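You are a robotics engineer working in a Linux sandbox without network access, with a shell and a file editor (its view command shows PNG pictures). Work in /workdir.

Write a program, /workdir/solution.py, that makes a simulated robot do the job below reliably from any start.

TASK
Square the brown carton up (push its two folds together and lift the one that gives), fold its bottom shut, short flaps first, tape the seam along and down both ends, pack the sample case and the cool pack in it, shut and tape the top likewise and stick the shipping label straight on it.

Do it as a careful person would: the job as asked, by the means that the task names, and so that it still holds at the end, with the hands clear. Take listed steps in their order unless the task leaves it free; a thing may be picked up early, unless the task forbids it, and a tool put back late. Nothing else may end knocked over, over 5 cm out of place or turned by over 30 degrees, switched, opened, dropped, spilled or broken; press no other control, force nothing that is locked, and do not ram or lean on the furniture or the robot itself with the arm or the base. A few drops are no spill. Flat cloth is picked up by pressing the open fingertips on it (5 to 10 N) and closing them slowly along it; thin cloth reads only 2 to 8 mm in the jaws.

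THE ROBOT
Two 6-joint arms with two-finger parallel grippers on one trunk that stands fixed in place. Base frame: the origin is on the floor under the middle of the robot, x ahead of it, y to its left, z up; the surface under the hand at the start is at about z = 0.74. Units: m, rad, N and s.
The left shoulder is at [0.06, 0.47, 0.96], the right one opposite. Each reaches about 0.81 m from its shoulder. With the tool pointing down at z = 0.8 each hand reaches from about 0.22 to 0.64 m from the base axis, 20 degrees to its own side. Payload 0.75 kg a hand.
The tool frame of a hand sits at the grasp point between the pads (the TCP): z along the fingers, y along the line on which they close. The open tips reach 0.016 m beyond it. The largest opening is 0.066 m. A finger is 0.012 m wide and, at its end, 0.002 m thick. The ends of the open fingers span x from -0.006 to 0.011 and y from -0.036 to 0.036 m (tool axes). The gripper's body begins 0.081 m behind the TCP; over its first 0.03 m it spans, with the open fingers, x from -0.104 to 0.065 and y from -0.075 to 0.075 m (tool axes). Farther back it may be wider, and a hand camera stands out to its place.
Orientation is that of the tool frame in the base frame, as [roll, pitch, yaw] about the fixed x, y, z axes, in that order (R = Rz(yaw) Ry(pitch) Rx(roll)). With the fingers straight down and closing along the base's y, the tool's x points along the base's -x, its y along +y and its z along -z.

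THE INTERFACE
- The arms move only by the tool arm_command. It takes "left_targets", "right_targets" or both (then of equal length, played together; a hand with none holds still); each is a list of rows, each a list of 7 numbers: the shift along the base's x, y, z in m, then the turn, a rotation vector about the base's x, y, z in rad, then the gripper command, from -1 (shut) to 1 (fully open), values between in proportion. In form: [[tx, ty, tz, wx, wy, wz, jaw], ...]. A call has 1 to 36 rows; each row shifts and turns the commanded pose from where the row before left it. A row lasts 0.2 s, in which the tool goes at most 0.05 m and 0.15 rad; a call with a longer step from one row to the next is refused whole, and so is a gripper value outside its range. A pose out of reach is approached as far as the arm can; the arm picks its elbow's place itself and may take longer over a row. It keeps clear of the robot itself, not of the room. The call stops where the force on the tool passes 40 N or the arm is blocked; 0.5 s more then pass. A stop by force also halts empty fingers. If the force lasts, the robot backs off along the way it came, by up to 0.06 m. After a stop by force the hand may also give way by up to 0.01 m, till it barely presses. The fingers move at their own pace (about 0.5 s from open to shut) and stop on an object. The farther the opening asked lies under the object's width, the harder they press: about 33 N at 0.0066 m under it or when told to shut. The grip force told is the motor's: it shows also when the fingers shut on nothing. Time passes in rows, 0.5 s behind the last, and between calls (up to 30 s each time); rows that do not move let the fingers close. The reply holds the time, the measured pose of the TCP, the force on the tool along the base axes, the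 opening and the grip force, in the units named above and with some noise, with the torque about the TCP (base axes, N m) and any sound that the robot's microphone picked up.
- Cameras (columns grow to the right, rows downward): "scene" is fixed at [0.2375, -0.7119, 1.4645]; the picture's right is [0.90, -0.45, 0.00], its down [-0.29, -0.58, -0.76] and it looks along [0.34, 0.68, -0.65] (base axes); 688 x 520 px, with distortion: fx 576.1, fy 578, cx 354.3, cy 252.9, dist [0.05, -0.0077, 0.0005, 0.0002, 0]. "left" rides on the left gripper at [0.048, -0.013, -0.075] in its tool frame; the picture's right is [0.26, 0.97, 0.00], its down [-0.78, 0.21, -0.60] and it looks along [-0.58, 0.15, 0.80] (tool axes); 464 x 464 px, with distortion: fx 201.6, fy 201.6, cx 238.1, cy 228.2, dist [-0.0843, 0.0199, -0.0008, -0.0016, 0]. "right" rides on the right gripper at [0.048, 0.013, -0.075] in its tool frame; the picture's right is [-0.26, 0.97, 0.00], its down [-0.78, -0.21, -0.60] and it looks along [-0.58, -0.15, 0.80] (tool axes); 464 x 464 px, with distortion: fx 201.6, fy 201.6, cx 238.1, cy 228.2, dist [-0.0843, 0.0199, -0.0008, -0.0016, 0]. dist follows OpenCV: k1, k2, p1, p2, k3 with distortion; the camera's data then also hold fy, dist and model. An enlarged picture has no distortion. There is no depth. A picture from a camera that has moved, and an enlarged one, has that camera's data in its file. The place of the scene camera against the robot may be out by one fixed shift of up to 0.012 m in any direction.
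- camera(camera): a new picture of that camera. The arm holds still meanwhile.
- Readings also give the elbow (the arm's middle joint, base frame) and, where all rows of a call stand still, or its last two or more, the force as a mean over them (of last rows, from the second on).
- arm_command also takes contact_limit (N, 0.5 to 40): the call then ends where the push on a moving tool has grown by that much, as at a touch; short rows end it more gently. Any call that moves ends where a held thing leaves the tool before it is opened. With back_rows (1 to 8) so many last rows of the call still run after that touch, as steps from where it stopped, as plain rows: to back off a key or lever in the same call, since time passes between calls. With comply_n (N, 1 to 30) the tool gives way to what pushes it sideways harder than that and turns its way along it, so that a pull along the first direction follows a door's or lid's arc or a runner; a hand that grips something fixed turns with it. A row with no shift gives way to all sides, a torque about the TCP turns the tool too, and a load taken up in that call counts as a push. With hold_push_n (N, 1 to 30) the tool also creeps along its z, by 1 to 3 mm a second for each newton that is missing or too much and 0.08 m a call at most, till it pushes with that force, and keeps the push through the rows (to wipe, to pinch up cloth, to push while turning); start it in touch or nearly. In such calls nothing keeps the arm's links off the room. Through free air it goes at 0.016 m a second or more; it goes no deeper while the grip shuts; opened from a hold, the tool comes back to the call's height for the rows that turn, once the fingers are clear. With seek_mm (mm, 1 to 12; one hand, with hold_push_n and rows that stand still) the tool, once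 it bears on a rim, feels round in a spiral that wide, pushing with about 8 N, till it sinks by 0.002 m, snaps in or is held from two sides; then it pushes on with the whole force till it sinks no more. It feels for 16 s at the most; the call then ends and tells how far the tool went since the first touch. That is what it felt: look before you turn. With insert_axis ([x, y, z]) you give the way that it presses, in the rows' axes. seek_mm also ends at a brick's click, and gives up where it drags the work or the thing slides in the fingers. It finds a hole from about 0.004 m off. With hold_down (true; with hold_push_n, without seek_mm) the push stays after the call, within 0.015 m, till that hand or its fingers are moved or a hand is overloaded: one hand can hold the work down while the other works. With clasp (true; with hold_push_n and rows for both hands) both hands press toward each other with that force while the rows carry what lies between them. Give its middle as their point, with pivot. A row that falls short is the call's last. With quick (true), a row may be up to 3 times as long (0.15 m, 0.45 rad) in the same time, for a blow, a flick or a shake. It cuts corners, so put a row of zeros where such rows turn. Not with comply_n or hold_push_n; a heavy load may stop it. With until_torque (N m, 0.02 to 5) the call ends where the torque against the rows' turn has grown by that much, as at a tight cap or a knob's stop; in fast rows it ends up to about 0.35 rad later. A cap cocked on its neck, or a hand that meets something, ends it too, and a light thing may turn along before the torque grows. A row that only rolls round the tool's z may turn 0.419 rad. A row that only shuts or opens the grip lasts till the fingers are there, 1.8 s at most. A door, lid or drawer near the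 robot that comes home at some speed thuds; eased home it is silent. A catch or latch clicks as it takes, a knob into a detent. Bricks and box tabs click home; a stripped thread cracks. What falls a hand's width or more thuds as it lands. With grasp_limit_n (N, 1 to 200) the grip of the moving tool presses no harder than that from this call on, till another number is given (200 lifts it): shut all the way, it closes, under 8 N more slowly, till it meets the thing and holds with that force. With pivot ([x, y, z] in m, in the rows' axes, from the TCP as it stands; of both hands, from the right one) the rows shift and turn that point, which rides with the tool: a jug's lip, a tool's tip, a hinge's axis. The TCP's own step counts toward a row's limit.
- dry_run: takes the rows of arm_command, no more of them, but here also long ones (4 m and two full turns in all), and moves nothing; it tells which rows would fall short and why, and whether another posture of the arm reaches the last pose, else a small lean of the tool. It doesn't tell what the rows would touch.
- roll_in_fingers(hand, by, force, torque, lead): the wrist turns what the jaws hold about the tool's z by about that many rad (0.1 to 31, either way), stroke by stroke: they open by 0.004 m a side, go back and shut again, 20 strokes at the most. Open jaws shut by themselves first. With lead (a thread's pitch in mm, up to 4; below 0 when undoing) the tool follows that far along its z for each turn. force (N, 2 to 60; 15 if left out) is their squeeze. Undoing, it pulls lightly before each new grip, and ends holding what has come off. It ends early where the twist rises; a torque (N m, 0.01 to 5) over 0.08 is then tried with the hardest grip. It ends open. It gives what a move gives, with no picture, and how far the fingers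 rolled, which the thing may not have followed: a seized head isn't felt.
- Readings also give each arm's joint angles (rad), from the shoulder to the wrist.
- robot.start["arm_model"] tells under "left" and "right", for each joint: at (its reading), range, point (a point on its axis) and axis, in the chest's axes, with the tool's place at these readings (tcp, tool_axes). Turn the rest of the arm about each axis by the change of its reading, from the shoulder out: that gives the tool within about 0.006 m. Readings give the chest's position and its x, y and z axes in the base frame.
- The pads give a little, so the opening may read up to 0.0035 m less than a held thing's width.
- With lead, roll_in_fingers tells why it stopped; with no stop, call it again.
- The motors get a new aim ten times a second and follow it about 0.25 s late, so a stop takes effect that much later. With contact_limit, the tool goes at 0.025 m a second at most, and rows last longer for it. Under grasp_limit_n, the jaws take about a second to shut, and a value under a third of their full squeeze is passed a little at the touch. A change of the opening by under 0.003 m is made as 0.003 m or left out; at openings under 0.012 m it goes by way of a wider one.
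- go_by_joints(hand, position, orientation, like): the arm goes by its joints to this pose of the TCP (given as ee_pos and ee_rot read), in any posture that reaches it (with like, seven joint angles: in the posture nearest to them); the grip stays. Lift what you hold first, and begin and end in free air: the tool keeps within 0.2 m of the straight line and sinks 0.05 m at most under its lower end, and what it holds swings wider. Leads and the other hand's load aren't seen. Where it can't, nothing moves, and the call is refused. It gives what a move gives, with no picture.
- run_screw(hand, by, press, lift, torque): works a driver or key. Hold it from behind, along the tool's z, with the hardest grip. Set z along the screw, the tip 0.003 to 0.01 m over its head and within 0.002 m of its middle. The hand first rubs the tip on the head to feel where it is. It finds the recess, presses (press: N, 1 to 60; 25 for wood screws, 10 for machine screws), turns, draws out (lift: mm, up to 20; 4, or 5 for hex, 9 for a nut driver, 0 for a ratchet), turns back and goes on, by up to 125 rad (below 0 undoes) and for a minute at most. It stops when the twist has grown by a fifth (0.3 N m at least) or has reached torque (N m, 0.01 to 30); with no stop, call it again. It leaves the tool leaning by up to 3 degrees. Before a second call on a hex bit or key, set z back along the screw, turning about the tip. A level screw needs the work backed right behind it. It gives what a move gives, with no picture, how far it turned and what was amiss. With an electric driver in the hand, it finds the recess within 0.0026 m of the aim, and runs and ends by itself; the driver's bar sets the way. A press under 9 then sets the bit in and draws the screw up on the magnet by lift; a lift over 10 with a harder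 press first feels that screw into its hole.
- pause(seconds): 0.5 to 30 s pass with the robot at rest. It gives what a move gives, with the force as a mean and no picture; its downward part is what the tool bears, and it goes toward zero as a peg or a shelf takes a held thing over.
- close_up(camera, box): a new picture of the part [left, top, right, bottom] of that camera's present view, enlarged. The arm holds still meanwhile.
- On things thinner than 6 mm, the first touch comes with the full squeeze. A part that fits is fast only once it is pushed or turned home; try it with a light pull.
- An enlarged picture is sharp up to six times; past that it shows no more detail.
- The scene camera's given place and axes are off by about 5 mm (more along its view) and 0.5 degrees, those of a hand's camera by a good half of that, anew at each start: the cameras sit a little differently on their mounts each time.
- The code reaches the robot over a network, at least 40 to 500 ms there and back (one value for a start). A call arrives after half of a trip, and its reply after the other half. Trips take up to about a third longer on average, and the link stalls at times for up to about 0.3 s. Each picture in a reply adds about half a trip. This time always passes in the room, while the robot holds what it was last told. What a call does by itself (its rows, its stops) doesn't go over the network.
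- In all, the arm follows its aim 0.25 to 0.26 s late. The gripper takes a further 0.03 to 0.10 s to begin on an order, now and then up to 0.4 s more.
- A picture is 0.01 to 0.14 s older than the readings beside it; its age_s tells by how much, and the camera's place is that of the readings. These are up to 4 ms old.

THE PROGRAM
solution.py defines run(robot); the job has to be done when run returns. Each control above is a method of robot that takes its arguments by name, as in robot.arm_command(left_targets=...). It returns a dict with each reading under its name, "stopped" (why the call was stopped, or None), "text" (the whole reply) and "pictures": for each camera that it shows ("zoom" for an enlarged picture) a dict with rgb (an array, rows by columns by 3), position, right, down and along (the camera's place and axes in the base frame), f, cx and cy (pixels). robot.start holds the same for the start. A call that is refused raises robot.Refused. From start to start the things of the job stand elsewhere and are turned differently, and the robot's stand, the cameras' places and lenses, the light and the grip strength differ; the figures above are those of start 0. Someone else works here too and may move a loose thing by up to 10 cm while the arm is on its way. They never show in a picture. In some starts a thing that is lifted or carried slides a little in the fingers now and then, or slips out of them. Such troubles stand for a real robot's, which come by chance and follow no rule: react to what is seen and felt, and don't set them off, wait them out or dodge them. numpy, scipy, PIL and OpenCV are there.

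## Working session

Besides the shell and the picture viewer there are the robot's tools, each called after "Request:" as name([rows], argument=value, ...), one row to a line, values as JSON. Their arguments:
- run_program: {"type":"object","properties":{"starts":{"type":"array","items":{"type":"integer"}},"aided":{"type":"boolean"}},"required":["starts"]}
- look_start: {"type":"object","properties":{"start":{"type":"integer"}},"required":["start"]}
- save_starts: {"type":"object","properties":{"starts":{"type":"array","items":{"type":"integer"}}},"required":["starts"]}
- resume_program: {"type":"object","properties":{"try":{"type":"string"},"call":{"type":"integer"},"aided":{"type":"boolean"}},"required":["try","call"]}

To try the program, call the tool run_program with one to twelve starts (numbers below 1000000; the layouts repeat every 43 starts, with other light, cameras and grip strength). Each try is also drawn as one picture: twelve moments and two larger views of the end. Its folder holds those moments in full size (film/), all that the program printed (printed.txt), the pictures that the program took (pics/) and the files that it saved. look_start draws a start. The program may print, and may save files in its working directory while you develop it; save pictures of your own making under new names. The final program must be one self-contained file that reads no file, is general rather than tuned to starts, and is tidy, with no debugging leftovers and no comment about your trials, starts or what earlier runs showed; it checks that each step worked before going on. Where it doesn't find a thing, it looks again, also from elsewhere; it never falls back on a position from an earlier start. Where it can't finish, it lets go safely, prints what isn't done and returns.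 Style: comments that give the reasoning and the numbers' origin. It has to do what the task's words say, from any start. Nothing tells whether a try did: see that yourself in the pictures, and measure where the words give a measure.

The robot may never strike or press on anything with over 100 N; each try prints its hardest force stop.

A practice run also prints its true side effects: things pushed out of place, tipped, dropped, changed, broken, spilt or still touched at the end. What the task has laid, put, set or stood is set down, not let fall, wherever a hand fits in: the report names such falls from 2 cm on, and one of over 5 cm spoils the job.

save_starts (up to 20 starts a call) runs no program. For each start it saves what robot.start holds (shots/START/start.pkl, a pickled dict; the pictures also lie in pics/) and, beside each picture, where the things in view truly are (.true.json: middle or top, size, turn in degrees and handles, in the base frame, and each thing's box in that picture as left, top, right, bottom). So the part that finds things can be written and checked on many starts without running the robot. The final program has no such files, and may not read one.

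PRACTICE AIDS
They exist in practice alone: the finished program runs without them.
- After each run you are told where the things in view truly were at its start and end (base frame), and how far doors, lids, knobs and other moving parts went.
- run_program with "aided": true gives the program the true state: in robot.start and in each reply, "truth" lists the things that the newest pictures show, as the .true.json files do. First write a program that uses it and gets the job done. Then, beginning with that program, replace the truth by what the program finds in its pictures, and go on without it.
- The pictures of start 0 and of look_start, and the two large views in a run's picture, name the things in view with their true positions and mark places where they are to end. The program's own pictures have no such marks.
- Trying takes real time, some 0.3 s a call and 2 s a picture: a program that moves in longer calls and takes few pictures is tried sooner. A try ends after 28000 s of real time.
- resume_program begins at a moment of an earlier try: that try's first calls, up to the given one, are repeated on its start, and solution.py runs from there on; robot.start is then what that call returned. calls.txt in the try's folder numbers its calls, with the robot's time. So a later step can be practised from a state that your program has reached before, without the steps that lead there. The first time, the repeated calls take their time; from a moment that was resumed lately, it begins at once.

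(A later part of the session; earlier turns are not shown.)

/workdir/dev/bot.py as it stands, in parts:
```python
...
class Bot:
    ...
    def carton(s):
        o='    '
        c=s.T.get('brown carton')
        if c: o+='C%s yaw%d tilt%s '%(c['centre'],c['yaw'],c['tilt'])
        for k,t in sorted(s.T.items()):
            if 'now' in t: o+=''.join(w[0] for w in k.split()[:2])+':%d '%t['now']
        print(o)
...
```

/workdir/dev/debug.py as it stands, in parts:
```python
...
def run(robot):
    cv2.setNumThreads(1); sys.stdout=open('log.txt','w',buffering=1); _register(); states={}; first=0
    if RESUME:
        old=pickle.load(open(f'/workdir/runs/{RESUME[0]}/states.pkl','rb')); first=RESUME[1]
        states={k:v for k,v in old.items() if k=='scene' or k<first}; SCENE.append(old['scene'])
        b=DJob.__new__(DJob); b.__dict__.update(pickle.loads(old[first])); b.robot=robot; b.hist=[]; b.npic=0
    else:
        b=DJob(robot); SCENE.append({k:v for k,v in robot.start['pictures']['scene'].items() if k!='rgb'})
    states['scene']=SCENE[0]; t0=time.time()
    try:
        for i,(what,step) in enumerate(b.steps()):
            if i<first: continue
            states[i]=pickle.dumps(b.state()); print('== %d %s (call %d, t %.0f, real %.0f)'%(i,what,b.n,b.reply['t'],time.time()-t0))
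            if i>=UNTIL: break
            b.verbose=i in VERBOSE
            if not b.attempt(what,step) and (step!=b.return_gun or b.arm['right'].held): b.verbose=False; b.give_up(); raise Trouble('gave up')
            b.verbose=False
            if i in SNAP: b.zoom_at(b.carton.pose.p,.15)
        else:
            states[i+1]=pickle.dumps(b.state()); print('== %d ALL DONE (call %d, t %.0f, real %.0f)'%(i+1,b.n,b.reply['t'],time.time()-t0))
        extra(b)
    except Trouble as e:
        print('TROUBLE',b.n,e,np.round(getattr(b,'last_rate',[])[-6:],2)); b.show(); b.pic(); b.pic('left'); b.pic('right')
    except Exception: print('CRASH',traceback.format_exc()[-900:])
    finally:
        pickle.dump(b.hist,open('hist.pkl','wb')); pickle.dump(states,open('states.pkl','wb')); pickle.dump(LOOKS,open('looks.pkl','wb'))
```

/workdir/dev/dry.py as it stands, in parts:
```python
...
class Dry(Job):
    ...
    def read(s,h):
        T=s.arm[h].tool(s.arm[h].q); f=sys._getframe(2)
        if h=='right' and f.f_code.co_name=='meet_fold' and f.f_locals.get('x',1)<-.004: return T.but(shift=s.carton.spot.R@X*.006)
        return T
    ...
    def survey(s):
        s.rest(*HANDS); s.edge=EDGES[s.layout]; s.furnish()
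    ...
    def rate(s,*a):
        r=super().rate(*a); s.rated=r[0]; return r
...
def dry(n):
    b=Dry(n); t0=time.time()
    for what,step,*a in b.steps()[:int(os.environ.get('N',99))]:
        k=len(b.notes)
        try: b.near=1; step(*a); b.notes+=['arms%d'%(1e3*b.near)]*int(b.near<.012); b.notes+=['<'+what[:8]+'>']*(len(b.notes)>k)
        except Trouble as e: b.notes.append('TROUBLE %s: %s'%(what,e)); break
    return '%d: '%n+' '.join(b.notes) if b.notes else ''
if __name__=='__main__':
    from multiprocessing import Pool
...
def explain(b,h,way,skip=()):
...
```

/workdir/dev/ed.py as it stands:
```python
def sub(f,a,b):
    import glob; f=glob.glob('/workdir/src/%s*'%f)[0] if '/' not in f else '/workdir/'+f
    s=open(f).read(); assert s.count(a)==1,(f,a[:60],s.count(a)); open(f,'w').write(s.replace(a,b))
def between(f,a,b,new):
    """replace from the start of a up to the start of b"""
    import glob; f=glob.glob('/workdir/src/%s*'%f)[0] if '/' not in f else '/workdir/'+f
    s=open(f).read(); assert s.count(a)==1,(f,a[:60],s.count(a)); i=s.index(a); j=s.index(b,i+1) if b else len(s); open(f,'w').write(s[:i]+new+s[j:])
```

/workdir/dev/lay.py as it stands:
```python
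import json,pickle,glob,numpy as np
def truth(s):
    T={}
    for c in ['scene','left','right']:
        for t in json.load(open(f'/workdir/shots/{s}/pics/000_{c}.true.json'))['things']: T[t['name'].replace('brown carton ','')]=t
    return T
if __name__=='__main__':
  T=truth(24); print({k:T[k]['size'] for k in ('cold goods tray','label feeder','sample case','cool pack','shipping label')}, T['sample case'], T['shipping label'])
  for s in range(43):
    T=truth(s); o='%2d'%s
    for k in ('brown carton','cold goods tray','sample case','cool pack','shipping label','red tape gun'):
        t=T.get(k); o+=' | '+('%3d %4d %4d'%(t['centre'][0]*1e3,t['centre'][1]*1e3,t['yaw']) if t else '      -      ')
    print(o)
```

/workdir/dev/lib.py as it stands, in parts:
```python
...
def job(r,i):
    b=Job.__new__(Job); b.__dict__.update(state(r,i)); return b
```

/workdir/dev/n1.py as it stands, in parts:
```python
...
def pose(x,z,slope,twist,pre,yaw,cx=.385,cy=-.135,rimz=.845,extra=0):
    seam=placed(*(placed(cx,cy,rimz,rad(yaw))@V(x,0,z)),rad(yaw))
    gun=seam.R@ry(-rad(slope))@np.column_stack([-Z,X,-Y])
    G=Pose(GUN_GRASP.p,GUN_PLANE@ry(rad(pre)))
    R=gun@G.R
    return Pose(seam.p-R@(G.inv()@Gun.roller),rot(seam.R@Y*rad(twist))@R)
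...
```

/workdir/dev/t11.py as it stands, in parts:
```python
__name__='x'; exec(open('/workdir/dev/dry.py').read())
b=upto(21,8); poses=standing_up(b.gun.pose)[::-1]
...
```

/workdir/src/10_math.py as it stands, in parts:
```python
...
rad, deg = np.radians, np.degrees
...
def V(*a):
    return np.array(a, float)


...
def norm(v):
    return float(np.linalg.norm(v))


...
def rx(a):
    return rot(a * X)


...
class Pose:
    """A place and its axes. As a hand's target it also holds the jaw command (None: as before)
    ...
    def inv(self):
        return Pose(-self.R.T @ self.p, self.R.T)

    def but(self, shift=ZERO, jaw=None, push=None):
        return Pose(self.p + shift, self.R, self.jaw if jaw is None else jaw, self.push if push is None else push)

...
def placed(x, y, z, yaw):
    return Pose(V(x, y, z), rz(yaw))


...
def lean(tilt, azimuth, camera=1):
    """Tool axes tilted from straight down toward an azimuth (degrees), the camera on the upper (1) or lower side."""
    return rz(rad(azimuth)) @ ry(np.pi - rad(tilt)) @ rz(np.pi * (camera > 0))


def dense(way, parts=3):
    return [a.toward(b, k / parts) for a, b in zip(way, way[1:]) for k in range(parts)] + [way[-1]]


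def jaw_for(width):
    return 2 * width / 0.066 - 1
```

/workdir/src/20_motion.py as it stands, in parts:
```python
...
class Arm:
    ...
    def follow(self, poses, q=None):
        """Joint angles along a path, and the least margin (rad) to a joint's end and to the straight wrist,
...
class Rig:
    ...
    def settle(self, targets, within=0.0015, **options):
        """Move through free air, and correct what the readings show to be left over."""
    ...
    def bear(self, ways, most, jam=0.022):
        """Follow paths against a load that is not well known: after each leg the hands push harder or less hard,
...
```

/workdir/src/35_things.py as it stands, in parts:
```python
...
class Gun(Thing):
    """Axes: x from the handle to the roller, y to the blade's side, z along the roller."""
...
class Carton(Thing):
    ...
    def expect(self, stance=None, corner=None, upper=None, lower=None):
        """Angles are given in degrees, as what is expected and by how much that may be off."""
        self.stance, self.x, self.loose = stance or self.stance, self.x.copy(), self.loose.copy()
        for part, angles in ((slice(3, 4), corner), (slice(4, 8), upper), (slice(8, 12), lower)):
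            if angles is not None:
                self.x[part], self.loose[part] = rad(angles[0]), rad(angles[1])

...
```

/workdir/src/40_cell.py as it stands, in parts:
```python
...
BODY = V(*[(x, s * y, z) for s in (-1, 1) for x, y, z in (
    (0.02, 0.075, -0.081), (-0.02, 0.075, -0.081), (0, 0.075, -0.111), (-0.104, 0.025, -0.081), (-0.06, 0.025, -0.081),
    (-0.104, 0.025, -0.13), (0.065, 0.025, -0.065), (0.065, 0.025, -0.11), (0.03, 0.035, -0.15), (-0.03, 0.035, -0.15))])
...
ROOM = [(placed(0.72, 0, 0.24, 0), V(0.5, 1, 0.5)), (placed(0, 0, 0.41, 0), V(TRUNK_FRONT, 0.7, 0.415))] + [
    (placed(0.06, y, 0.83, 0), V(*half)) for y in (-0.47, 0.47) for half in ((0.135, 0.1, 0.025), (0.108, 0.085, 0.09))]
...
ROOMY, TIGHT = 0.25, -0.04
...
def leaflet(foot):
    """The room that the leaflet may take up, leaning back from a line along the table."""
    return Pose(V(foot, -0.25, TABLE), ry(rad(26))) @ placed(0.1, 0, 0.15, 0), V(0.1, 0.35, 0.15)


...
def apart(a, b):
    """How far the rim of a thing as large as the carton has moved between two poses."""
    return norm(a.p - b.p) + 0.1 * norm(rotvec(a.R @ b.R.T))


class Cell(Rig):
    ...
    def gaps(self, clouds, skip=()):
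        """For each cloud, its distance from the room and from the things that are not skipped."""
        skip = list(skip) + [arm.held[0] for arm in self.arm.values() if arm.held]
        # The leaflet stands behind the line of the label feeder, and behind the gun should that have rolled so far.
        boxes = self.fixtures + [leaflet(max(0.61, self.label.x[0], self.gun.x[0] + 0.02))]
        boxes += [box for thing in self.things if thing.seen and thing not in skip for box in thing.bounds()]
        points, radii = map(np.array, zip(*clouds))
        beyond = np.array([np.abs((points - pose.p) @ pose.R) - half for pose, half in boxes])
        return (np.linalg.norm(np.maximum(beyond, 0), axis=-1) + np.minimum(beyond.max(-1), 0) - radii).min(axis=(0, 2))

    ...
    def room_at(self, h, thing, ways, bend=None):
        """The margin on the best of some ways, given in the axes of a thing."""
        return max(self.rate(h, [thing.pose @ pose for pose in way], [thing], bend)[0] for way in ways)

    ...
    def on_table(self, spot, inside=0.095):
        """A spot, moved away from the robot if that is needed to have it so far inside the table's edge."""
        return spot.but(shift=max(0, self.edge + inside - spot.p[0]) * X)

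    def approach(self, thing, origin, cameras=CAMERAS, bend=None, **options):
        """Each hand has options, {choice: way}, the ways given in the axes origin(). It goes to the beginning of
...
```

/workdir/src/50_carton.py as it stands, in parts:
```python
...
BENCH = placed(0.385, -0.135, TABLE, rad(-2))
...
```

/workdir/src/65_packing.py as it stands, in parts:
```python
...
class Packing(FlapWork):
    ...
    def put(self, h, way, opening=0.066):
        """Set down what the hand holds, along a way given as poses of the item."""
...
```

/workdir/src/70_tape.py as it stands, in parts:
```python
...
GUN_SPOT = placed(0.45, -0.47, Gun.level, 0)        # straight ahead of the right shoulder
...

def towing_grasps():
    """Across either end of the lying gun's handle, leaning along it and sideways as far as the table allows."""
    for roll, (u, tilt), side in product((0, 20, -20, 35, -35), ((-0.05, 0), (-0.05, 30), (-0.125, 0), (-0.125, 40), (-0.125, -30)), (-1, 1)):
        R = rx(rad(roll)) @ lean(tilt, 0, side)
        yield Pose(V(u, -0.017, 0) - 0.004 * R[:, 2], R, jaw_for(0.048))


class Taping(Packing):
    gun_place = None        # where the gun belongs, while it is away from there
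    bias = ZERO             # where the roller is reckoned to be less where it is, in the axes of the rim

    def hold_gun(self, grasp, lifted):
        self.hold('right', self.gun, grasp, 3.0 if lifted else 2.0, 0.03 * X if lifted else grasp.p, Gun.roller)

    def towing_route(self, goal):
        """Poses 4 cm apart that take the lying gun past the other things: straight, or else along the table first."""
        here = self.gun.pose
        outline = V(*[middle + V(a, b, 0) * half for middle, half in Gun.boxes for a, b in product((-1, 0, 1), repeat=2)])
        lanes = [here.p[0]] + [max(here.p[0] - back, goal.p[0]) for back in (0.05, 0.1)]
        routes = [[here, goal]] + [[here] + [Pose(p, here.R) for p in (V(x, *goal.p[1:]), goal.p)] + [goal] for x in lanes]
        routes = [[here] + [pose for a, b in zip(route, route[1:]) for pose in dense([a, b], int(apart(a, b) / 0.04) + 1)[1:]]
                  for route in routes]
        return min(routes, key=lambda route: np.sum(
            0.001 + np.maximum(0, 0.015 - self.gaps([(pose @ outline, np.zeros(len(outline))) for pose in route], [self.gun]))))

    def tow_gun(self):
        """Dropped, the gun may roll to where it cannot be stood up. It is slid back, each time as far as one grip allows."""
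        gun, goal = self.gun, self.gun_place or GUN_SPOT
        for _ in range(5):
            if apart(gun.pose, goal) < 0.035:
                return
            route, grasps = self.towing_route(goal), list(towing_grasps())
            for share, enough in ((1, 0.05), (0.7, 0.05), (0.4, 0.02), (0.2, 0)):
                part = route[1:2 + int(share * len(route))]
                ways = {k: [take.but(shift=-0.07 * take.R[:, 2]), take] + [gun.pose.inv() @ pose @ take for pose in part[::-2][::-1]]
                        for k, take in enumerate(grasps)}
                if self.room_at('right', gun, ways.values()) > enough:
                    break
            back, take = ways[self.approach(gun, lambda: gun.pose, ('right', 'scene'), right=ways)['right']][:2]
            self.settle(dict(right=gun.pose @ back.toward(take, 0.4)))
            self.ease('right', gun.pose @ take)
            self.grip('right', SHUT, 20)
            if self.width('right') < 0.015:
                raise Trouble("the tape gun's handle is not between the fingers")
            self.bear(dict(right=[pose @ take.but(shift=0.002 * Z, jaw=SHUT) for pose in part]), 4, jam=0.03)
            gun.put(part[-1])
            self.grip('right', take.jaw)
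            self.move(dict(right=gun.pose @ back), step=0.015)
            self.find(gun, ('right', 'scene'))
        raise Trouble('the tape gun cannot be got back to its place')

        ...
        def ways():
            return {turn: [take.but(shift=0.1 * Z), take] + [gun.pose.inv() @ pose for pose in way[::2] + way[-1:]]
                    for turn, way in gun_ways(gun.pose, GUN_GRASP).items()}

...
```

```bash
cd /workdir && sed -i 's/b.robot=robot; b.hist=\[\]; b.npic=0$/b.robot=robot; b.hist=[]; b.npic=0; b.fixtures=ROOM+b.fixtures[-1:]/' dev/debug.py && sed -i 's/b.__dict__.update(state(r,i)); return b/b.__dict__.update(state(r,i)); b.fixtures=ROOM+b.fixtures[-1:]; return b/' dev/lib.py && cat > dev/tow.py <<'E'
src=open('/workdir/dev/dry.py').read().split("if __name__")[0]; exec(src)
import copy
def trial(a):
    n,x,y,yaw=a
    b=Dry(n); b.survey(); b.carton.put(b.on_table(BENCH)); b.carton.expect('legs',corner=(90,1),upper=((86,86,50,50),2),lower=(0,1))
    b.gun_place=b.gun.pose; b.gun.put(placed(x,y,0,rad(yaw)))
    outline=V(*[m+V(a,c,0)*h for m,h in Gun.boxes for a,c in product((-1,0,1),repeat=2)])
    g=b.gaps([(b.gun.pose@outline,np.zeros(27))],[b.gun])[0]
    old=b.gun.x[0]; b.gun.x[0]=.9; g=b.gaps([(placed(x,y,Gun.level,rad(yaw))@outline,np.zeros(27))],[b.gun])[0]; b.gun.x[0]=old
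    if g<0 or (b.gun.pose@outline)[:,0].max()>max(.61,b.label.x[0])+.13 and y>-.6 or x<b.edge+.03: return None
    stages=[]; worst=[1]; bear=b.bear
    def bear2(ways,*a,**k):
        if k.get('jam')==.03:
            stages.append(len(ways['right']))
        return bear(ways,*a,**k)
    b.bear=bear2; tr=b.towing_route
    def tr2(goal):
        r=tr(goal); old=b.gun.x[0]; b.gun.x[0]=.9
        worst.append(b.gaps([(p@outline,np.zeros(27)) for p in r],[b.gun]).min()); b.gun.x[0]=old; return r
    b.towing_route=tr2; t0=time.time()
    try: b.tow_gun(); res='ok'
    except Trouble as e: res='FAIL '+str(e)[:40]
    return '%d (%.2f %.2f %d) %s %s clr%d %s t%.0f'%(n,x,y,yaw,res,stages,1e3*min(worst),' '.join(b.notes),time.time()-t0)
if __name__=='__main__':
    g=np.random.default_rng(int(sys.argv[1]))
    A=[(41,.636,-.495,-96),(3,.67,-.198,-89)]+[(int(g.integers(43)),g.uniform(.25,.7),g.uniform(-.72,-.05),g.uniform(-180,180)) for _ in range(int(sys.argv[2]))]
    from multiprocessing import Pool
    with Pool(2) as P:
        for l in P.imap(trial,A): l and print(l,flush=True)
E
OMP_NUM_THREADS=1 timeout 560 python3 dev/tow.py 1 70
```

```text
41 (0.64 -0.49 -96) ok [12] clr23  t1
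3 (0.67 -0.20 -89) FAIL the right hand has no room to get at the [] clr23 !-0.37 t3
20 (0.68 -0.62 161) FAIL the right hand has no room to get at the [] clr23 !-0.60 t4
22 (0.39 -0.44 117) ok [7] clr23  t1
11 (0.50 -0.70 91) ok [15] clr-6  t1
17 (0.49 -0.50 103) ok [6] clr23  t1
5 (0.45 -0.63 -34) ok [9] clr23  t1
13 (0.34 -0.54 90) ok [8] clr23  t1
12 (0.58 -0.36 -80) ok [9] clr23  t1
31 (0.69 -0.37 -138) FAIL the right hand has no room to get at the [] clr23 !-0.35 t2
23 (0.56 -0.19 -111) FAIL the right hand has no room to get at the [] clr6 !-0.36 t3
36 (0.37 -0.72 52) ok [8] clr23  t1
10 (0.63 -0.53 -102) ok [10] clr23  t1
6 (0.52 -0.70 62) ok [10] clr23  t2
35 (0.42 -0.51 68) ok [6] clr23  t1
32 (0.43 -0.72 -85) ok [11] clr23  t2
7 (0.44 -0.65 47) ok [7] clr23  t1
32 (0.58 -0.28 -24) ok [9] clr9  t1
16 (0.64 -0.30 111) ok [6, 8] clr23 6 t5
11 (0.49 -0.59 178) ok [14] clr23  t1
38 (0.59 -0.25 -133) FAIL the right hand has no room to get at the [] clr-15 !-0.30 t3
11 (0.42 -0.44 59) ok [6] clr23  t1
19 (0.41 -0.42 -47) ok [5] clr16  t1
6 (0.34 -0.53 -66) ok [6] clr23  t1
4 (0.39 -0.33 169) ok [13] clr23  t1
24 (0.47 -0.58 -132) ok [11] clr23  t2
38 (0.49 -0.62 167) ok [12] clr23  t1
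33 (0.43 -0.52 124) ok [8] clr23  t1
34 (0.58 -0.59 -38) ok [6] clr23  t1
41 (0.39 -0.45 158) ok [9] clr23  t1
8 (0.54 -0.46 -42) ok [6] clr23  t1
30 (0.66 -0.71 -70) ok [13] clr23  t1
26 (0.59 -0.70 -19) ok [8] clr23  t1
19 (0.46 -0.63 -99) ok [13] clr16  t1
15 (0.50 -0.46 104) ok [8] clr23  t1
23 (0.68 -0.36 98) ok [5, 5] clr23 -3 t2
3 (0.49 -0.31 -167) ok [14] clr23 7 t2
39 (0.55 -0.34 -122) ok [11] clr13  t1
8 (0.68 -0.62 3) ok [8] clr23  t1
31 (0.57 -0.53 -131) ok [8] clr23  t1
23 (0.61 -0.27 124) ok [6, 6] clr-5 4 t3
```

```bash
cd /workdir && cat > /tmp/a.py <<'E'
src=open('/workdir/dev/dry.py').read().split("if __name__")[0]; exec(src)
for n,x,y,yaw in [(3,.67,-.198,-89),(31,.69,-.37,-138),(38,.59,-.25,-133),(20,.68,-.62,161)]:
    b=Dry(n); b.survey(); b.carton.put(b.on_table(BENCH)); b.carton.expect('legs',corner=(90,1),upper=((86,86,90,90),2),lower=(0,1))
    b.gun_place=b.gun.pose; b.gun.put(placed(x,y,0,rad(yaw))); arm=b.arm['right']; res=[]
    for roll,u,tilt,side in product((0,20,-20,35,-35,45,-45,55,-55),(-.04,-.125),(-45,-30,-15,0,15,30,45),(-1,1)):
        R=rx(rad(roll))@lean(tilt,0,side); take=b.gun.pose@Pose(V(u,-.017,0)-.004*R[:,2],R,jaw_for(.048))
        way=[take.but(shift=-.05*take.R[:,2]),take]
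        m,q=b.rate('right',way,[b.gun]); qs,mj=arm.follow(way,q)
        res.append((round(m,2),round(mj,2),roll,u,tilt,side))
    print(n,x,y,yaw,sorted(res)[::-1][:8])
E
python3 /tmp/a.py
```

```text
3 0.67 -0.198 -89 [(np.float64(0.22), np.float64(0.22), 35, -0.04, -30, -1), (np.float64(0.21), np.float64(0.22), 35, -0.04, -30, 1), (np.float64(0.13), np.float64(0.16), 35, -0.04, -45, 1), (np.float64(0.08), np.float64(0.22), 35, -0.04, -15, 1), (np.float64(0.08), np.float64(0.22), 35, -0.04, -15, -1), (np.float64(0.07), np.float64(0.07), 45, -0.04, -30, -1), (np.float64(0.06), np.float64(0.06), 20, -0.04, -45, 1), (np.float64(0.06), np.float64(0.06), 20, -0.04, -45, -1)]
31 0.69 -0.37 -138 [(np.float64(0.23), np.float64(0.25), 20, -0.04, -30, 1), (np.float64(0.21), np.float64(0.25), 20, -0.04, -30, -1), (np.float64(0.16), np.float64(0.22), 45, -0.04, -30, -1), (np.float64(0.15), np.float64(0.15), 45, -0.04, -15, 1), (np.float64(0.15), np.float64(0.15), 45, -0.04, -15, -1), (np.float64(0.15), np.float64(0.15), 35, -0.04, -30, 1), (np.float64(0.15), np.float64(0.15), 35, -0.04, -30, -1), (np.float64(0.14), np.float64(0.21), 0, -0.04, -45, 1)]
38 0.59 -0.25 -133 [(np.float64(0.05), np.float64(0.38), 0, -0.04, -30, 1), (np.float64(0.05), np.float64(0.38), 0, -0.04, -30, -1), (np.float64(0.05), np.float64(0.19), 0, -0.04, -45, 1), (np.float64(0.05), np.float64(0.19), 0, -0.04, -45, -1), (np.float64(0.01), np.float64(0.32), -20, -0.04, -45, 1), (np.float64(0.01), np.float64(0.22), 0, -0.04, -15, 1), (np.float64(-0.0), np.float64(0.22), 0, -0.04, -15, -1), (np.float64(-0.02), np.float64(0.32), -20, -0.04, -45, -1)]
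20 0.68 -0.62 161 [(np.float64(0.13), np.float64(0.19), -35, -0.04, -45, 1), (np.float64(0.09), np.float64(0.09), -20, -0.04, -45, 1), (np.float64(0.08), np.float64(0.09), -20, -0.04, -45, -1), (np.float64(0.06), np.float64(0.15), -45, -0.04, -45, 1), (np.float64(0.05), np.float64(0.05), 0, -0.04, -45, 1), (np.float64(0.05), np.float64(0.05), 0, -0.04, -45, -1), (np.float64(0.05), np.float64(0.05), -20, -0.04, -30, 1), (np.float64(0.05), np.float64(0.05), -20, -0.04, -30, -1)]
```

```bash
cd /workdir && cat > /tmp/a.py <<'E'
exec(open('/workdir/dev/lib.py').read())
half=.024
P=[BODY,[(x, s * (half + y), z) for s in (-1, 1) for x, y, z in ((-0.015, 0.028, -0.06), (0.035, 0.028, -0.06), (-0.012, 0.018, -0.03), (0.02, 0.018, -0.03),(-0.012, 0, -0.03), (0.02, 0, -0.03))]]
P=np.vstack(P); 
# edges of the camera and the block
P=np.vstack([P]+[np.linspace(a,b,6) for a,b in (((.065,-.025,-.065),(.065,.025,-.065)),((-.104,-.025,-.081),(-.104,.025,-.081)),((-.104,.025,-.081),(-.02,.025,-.081)),((-.104,-.025,-.081),(-.02,-.025,-.081)))])
def gap(T):
    p=T@P; r=np.hypot(p[:,0]-.037,p[:,1]-.009)
    d=np.hypot(np.maximum(r-.053,0),np.maximum(p[:,2]-.025,0)); d=np.minimum(d,np.hypot(np.maximum(r-.015,0),np.maximum(p[:,2]-.029,0)))
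    m,h=Gun.boxes[2]; e=np.linalg.norm(np.maximum(np.abs(p-m)-h,0),axis=1)
    return min(d.min(),e.min(),(p[:,2]+.029).min())
for u,tilt in ((-.05,0),(-.05,-15),(-.06,-20),(-.07,-25),(-.09,-30),(-.11,-30),(-.125,-30),(-.125,40),(-.05,30)):
    print(u,tilt,{side:[int(1e3*gap(Pose(V(u,-.017,0)-.004*R[:,2],R))) for roll in (-45,-35,-20,0,20,35,45) for R in [rx(rad(roll))@lean(tilt,0,side)]] for side in (-1,1)})
E
python3 /tmp/a.py
```

```text
-0.05 0 {-1: [17, 23, 22, 23, 27, 31, 23], 1: [6, 15, 14, 16, 21, 25, 23]}
-0.05 -15 {-1: [0, 5, 13, 14, 14, 6, 3], 1: [0, 1, 6, 6, 11, 14, 13]}
-0.06 -20 {-1: [0, 0, 8, 17, 9, 8, 8], 1: [0, 0, 3, 13, 10, 7, 8]}
-0.07 -25 {-1: [0, 0, 0, 8, 3, 1, 1], 1: [0, 0, 0, 7, 3, 1, 3]}
-0.09 -30 {-1: [0, 0, 0, 0, 0, 0, 0], 1: [0, 0, 0, 2, 0, 0, 2]}
-0.11 -30 {-1: [0, 0, 0, 0, 0, 0, 0], 1: [3, 3, 3, 3, 9, 11, 13]}
-0.125 -30 {-1: [0, 0, 0, 0, 0, 0, 0], 1: [9, 15, 18, 18, 21, 20, 13]}
-0.125 40 {-1: [8, 15, 27, 40, 27, 15, 8], 1: [10, 13, 18, 27, 18, 13, 10]}
-0.05 30 {-1: [13, 20, 32, 41, 32, 20, 13], 1: [15, 24, 34, 36, 36, 24, 15]}
```

```bash
cd /workdir && cat > /tmp/e.py <<'E'
exec(open('/workdir/dev/ed.py').read())
between('70',"def towing_grasps():","class Taping(Packing):",'''def towing_grasps():
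    """Across either end of the lying gun's handle, leaning sideways and along it as far as the table and the roll allow."""
    for roll, tilt, u, side in product((0, 20, -20, 35, -35), (0, 35, -16), (-0.057, -0.125), (-1, 1)):
        R = rx(rad(roll)) @ lean(tilt, 0, side)
        yield Pose(V(u, -0.017, 0) - 0.004 * R[:, 2], R, jaw_for(0.048))


''')
sub('70',"[take.but(shift=-0.07 * take.R[:, 2]), take] + [gun.pose.inv()","[take.but(shift=-0.06 * take.R[:, 2]), take] + [gun.pose.inv()")
sub('40',"self.gun.x[0] + 0.02))]","self.gun.x[0] + 0.03))]")
E
python3 /tmp/e.py; OMP_NUM_THREADS=1 timeout 560 python3 dev/tow.py 1 70 | grep -v "ok \[[0-9]*\] clr[12][0-9]  t"; OMP_NUM_THREADS=1 timeout 560 python3 dev/tow.py 2 150 | grep -v "ok \[[0-9]*\] clr[12][0-9]  t"
```

```text
3 (0.67 -0.20 -89) FAIL the right hand has no room to get at the [] clr23 !-0.17 t5
20 (0.68 -0.62 161) FAIL the right hand has no room to get at the [] clr23 !-0.60 t5
11 (0.50 -0.70 91) ok [15] clr-6  t2
31 (0.69 -0.37 -138) ok [3, 9] clr23 -1 t6
23 (0.56 -0.19 -111) FAIL the right hand has no room to get at the [] clr6 !-0.30 t4
32 (0.58 -0.28 -24) ok [9] clr9  t1
16 (0.64 -0.30 111) ok [6, 8] clr23  t4
38 (0.59 -0.25 -133) ok [4, 13] clr-15 0 t7
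23 (0.61 -0.27 124) ok [6, 6] clr-5 -1 t3
3 (0.67 -0.20 -89) FAIL the right hand has no room to get at the [] clr23 !-0.17 t4
11 (0.52 -0.23 -112) FAIL the right hand has no room to get at the [] clr-15 !-0.19 t4
21 (0.57 -0.41 143) ok [6, 7] clr23 4 t4
25 (0.33 -0.60 37) ok [8] clr5  t2
23 (0.56 -0.35 -164) ok [10] clr8  t1
19 (0.41 -0.37 -177) ok [10] clr-14  t1
19 (0.61 -0.68 171) ok [5, 14] clr16 -2 t6
4 (0.68 -0.71 104) FAIL the right hand has no room to get at the [] clr23 !-0.21 t3
35 (0.36 -0.32 -23) ok [4] clr5  t1
11 (0.60 -0.63 113) ok [15] clr-21  t2
5 (0.36 -0.68 -10) ok [9] clr0  t1
28 (0.37 -0.54 -9) ok [4] clr7  t1
7 (0.59 -0.42 -162) FAIL the right hand has no room to get at the [] clr23 !-0.00 t3
34 (0.65 -0.60 152) FAIL the right hand has no room to get at the [] clr23 !-0.16 t3
6 (0.60 -0.36 -145) ok [5, 7] clr23 5 t4
```

```bash
cd /workdir && cat > /tmp/e.py <<'E'
exec(open('/workdir/dev/ed.py').read())
between('70',"            route, grasps = self.towing_route(goal)","            self.settle(dict(right=gun.pose @ back.toward",'''            route = self.towing_route(goal)
            for share, enough in ((1, 0.05), (0.7, 0.05), (0.4, 0.02), (0.15, TIGHT)):
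                part = route[1:2 + int(share * len(route))]
                way = max(([take.but(shift=-0.06 * take.R[:, 2]), take] + [gun.pose.inv() @ pose @ take for pose in part[::-2][::-1]]
                           for take in towing_grasps()), key=lambda way: min(self.room_at('right', gun, [way]), 0.12))
                if self.room_at('right', gun, [way]) > enough:
                    break
            self.approach(gun, lambda: gun.pose, ('right', 'scene'), right={0: way})
            back, take = way[:2]
''')
E
python3 /tmp/e.py; OMP_NUM_THREADS=1 timeout 560 python3 dev/tow.py 1 70 | grep -v "ok \[[0-9]*\] clr[12][0-9]  t"; OMP_NUM_THREADS=1 timeout 560 python3 dev/tow.py 2 150 | grep -v "ok \[[0-9]*\] clr[12][0-9]  t"
```

```text
3 (0.67 -0.20 -89) FAIL the right hand has no room to get at the [] clr23 !-0.17 t4
20 (0.68 -0.62 161) FAIL the right hand has no room to get at the [] clr23 !-0.60 t4
11 (0.50 -0.70 91) ok [15] clr-6  t1
31 (0.69 -0.37 -138) ok [2, 11] clr23 3 t3
23 (0.56 -0.19 -111) FAIL the right hand has no room to get at the [] clr6 !-0.30 t3
32 (0.58 -0.28 -24) ok [9] clr9  t1
16 (0.64 -0.30 111) ok [6, 8] clr23  t3
38 (0.59 -0.25 -133) ok [3, 13] clr-15 0 t4
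23 (0.61 -0.27 124) ok [6, 6] clr-5 3 t2
3 (0.67 -0.20 -89) FAIL the right hand has no room to get at the [] clr23 !-0.17 t3
11 (0.52 -0.23 -112) FAIL the right hand has no room to get at the [] clr-15 !-0.19 t2
21 (0.57 -0.41 143) ok [6, 7] clr23 4 t3
25 (0.33 -0.60 37) ok [8] clr5  t1
23 (0.56 -0.35 -164) ok [10] clr8  t1
19 (0.41 -0.37 -177) ok [10] clr-14  t1
19 (0.61 -0.68 171) ok [4, 15] clr16 -2 t5
4 (0.68 -0.71 104) FAIL the right hand has no room to get at the [] clr23 !-0.21 t3
35 (0.36 -0.32 -23) ok [4] clr5  t1
11 (0.60 -0.63 113) ok [15] clr-21  t2
5 (0.36 -0.68 -10) ok [9] clr0  t1
28 (0.37 -0.54 -9) ok [4] clr7  t0
7 (0.59 -0.42 -162) ok [2, 9] clr23 0 t3
34 (0.65 -0.60 152) FAIL the right hand has no room to get at the [] clr23 !-0.16 t2
6 (0.60 -0.36 -145) ok [5, 7] clr23 5 t2
```

```bash
cd /workdir && cat > /tmp/a.py <<'E'
src=open('/workdir/dev/dry.py').read().split("if __name__")[0]+open('/workdir/dev/dry.py').read().split("print(l,flush=True)")[1]; exec(src)
for n,x,y,yaw in [(3,.67,-.198,-89),(23,.56,-.19,-111)]:
    b=Dry(n); b.survey(); b.carton.put(b.on_table(BENCH)); b.carton.expect('legs',corner=(90,1),upper=((86,86,90,90),2),lower=(0,1))
    b.gun_place=b.gun.pose; b.gun.put(placed(x,y,0,rad(yaw))); arm=b.arm['right']; res=[]
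    for take in towing_grasps():
        way=[take.but(shift=-.06*take.R[:,2]),take]
        res.append((b.room_at('right',b.gun,[way]),way))
    m,way=max(res,key=lambda t:t[0]); print(m,way[1].p,way[1].R[:,2],way[1].R[:,0])
    b.fixtures=ROOM+[leaflet(max(.61,b.label.x[0],x+.03))]+b.fixtures[-1:]
    explain(b,'right',[b.gun.pose@p for p in way],[b.gun])
    print([ (p.p[:2].round(2),int(deg(p.yaw))) for p in b.towing_route(b.gun_place)])
E
python3 /tmp/a.py
```

```text
0.01581942751104036 [-0.06 -0.02  0.  ] [-0.28  0.55 -0.79] [-0.96 -0.16  0.23]
rate 0.02
[ 0.62 -0.16  0.82] [ 0.51  0.79  1.31 -0.06  0.38  2.03] [('carton', 3, 2), ('tape gun', 59, 22)]
[ 0.65 -0.14  0.77] [ 0.51  1.01  1.04 -0.05  0.42  2.01] [('carton', 1, 29), ('tape gun', 9, 3)]
[(array([ 0.67, -0.2 ]), -89), (array([ 0.66, -0.23]), -89), (array([ 0.64, -0.27]), -89), (array([ 0.63, -0.31]), -89), (array([ 0.62, -0.34]), -89), (array([ 0.61, -0.38]), -89), (array([ 0.6 , -0.42]), -89), (array([ 0.58, -0.46]), -89), (array([ 0.57, -0.49]), -89), (array([ 0.54, -0.49]), -89), (array([ 0.51, -0.49]), -89), (array([ 0.47, -0.49]), -89), (array([ 0.44, -0.49]), -89), (array([ 0.44, -0.49]), -68), (array([ 0.44, -0.49]), -46), (array([ 0.44, -0.49]), -25), (array([ 0.44, -0.49]), -4), (array([ 0.44, -0.49]), 16)]
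-0.19629937455213936 [-0.12 -0.02  0.  ] [-0.28  0.33 -0.9 ] [ 0.96  0.09 -0.26]
rate -0.20
[ 0.56 -0.08  0.83] [ 0.71  0.91  0.97 -0.21  0.86 -0.43] [('carton', -19, 10), ('tape gun', 69, 16)]
[ 0.59 -0.07  0.77] [ 0.7   1.11  0.75 -0.2   0.87 -0.46] [('carton', -14, 18), ('tape gun', 16, 16)]
[(array([ 0.56, -0.19]), -111), (array([ 0.55, -0.22]), -111), (array([ 0.54, -0.26]), -111), (array([ 0.54, -0.3 ]), -111), (array([ 0.53, -0.33]), -111), (array([ 0.52, -0.36]), -111), (array([ 0.51, -0.4 ]), -111), (array([ 0.51, -0.4 ]), -111), (array([ 0.51, -0.4 ]), -88), (array([ 0.51, -0.4 ]), -66), (array([ 0.51, -0.4 ]), -44), (array([ 0.51, -0.4 ]), -22), (array([ 0.51, -0.4 ]), 0)]
```

```bash
cd /workdir && cat > /tmp/e.py <<'E'
exec(open('/workdir/dev/ed.py').read())
sub('40',"self.gun.x[0] + 0.03))]","self.gun.x[0] + 0.065))]")
between('70',"    def towing_route(self, goal):","            self.approach(gun, lambda: gun.pose, ('right', 'scene'), right={0: way})",'''    def towing_routes(self, goal):
        """Poses 4 cm apart that take the lying gun past the other things: straight, or along the table first."""
        here = self.gun.pose
        outline = V(*[middle + V(a, b, 0) * half for middle, half in Gun.boxes for a, b in product((-1, 0, 1), repeat=2)])
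        lanes = {here.p[0], max(here.p[0] - 0.08, goal.p[0])}
        routes = [[here, goal]] + [[here] + [Pose(p, here.R) for p in (V(x, *goal.p[1:]), goal.p)] + [goal] for x in lanes]
        routes = [[pose for a, b in zip(route, route[1:]) for pose in dense([a, b], int(apart(a, b) / 0.04) + 1)[1:]] for route in routes]
        brushes = [np.maximum(0, 0.015 - self.gaps([(pose @ outline, np.zeros(len(outline))) for pose in route], [self.gun])).sum()
                   for route in routes]
        return [route for route, brush in zip(routes, brushes) if brush < min(brushes) + 0.01]

    def tow_gun(self):
        """Dropped, the gun may roll to where it cannot be stood up. It is slid back, each time as far as one grip allows."""
        gun, goal = self.gun, self.gun_place or GUN_SPOT
        for _ in range(5):
            if apart(gun.pose, goal) < 0.035:
                return
            for (share, enough), route in product(((1, 0.05), (0.7, 0.05), (0.4, 0), (0.15, TIGHT)), self.towing_routes(goal)):
                part = route[:1 + int(share * len(route))]
                way = max(([take.but(shift=-0.06 * take.R[:, 2]), take] + [gun.pose.inv() @ pose @ take for pose in part[::-2][::-1]]
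                           for take in towing_grasps()), key=lambda way: min(self.room_at('right', gun, [way]), 0.12))
                if self.room_at('right', gun, [way]) > enough:
                    break
''')
E
python3 /tmp/e.py; python3 - <<'E'
s=open('/workdir/dev/tow.py').read()
a=s.index("    b.bear=bear2;"); b=s.index("    try: b.tow_gun()")
s=s[:a]+"    b.bear=bear2; t0=time.time()\n"+s[b:]
s=s.replace("            stages.append(len(ways['right']))","            stages.append(len(ways['right'])); part=sys._getframe(1).f_locals['part']; old=b.gun.x[0]; b.gun.x[0]=.9\n            worst.append(b.gaps([(p@outline,np.zeros(27)) for p in part],[b.gun]).min()); b.gun.x[0]=old")
open('/workdir/dev/tow.py','w').write(s)
E
OMP_NUM_THREADS=1 timeout 560 python3 dev/tow.py 1 70 | grep -v "ok \[[0-9]*\] clr[12][0-9]  t"; OMP_NUM_THREADS=1 timeout 560 python3 dev/tow.py 2 150 | grep -v "ok \[[0-9]*\] clr[12][0-9]  t"
```

```text
3 (0.67 -0.20 -89) FAIL the right hand has no room to get at the [] clr1000 !-0.17 t4
20 (0.68 -0.62 161) FAIL the right hand has no room to get at the [] clr1000 !-0.60 t4
11 (0.50 -0.70 91) ok [15] clr-6  t2
31 (0.69 -0.37 -138) ok [2, 9] clr23 3 t3
23 (0.56 -0.19 -111) FAIL the right hand has no room to get at the [] clr1000 !-0.31 t7
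23 (0.61 -0.27 124) ok [11] clr-4  t1
3 (0.67 -0.20 -89) FAIL the right hand has no room to get at the [] clr1000 !-0.17 t4
11 (0.52 -0.23 -112) FAIL the right hand has no room to get at the [] clr1000 !-0.19 t2
25 (0.33 -0.60 37) ok [6] clr9  t1
23 (0.56 -0.35 -164) ok [10] clr8  t1
19 (0.41 -0.37 -177) ok [10] clr-14  t1
19 (0.61 -0.68 171) ok [8, 11] clr16 3 t3
4 (0.68 -0.71 104) FAIL the right hand has no room to get at the [] clr1000 !-0.21 t5
5 (0.36 -0.68 -10) ok [9] clr6  t1
34 (0.65 -0.60 152) FAIL the right hand has no room to get at the [] clr1000 !-0.16 t2
```

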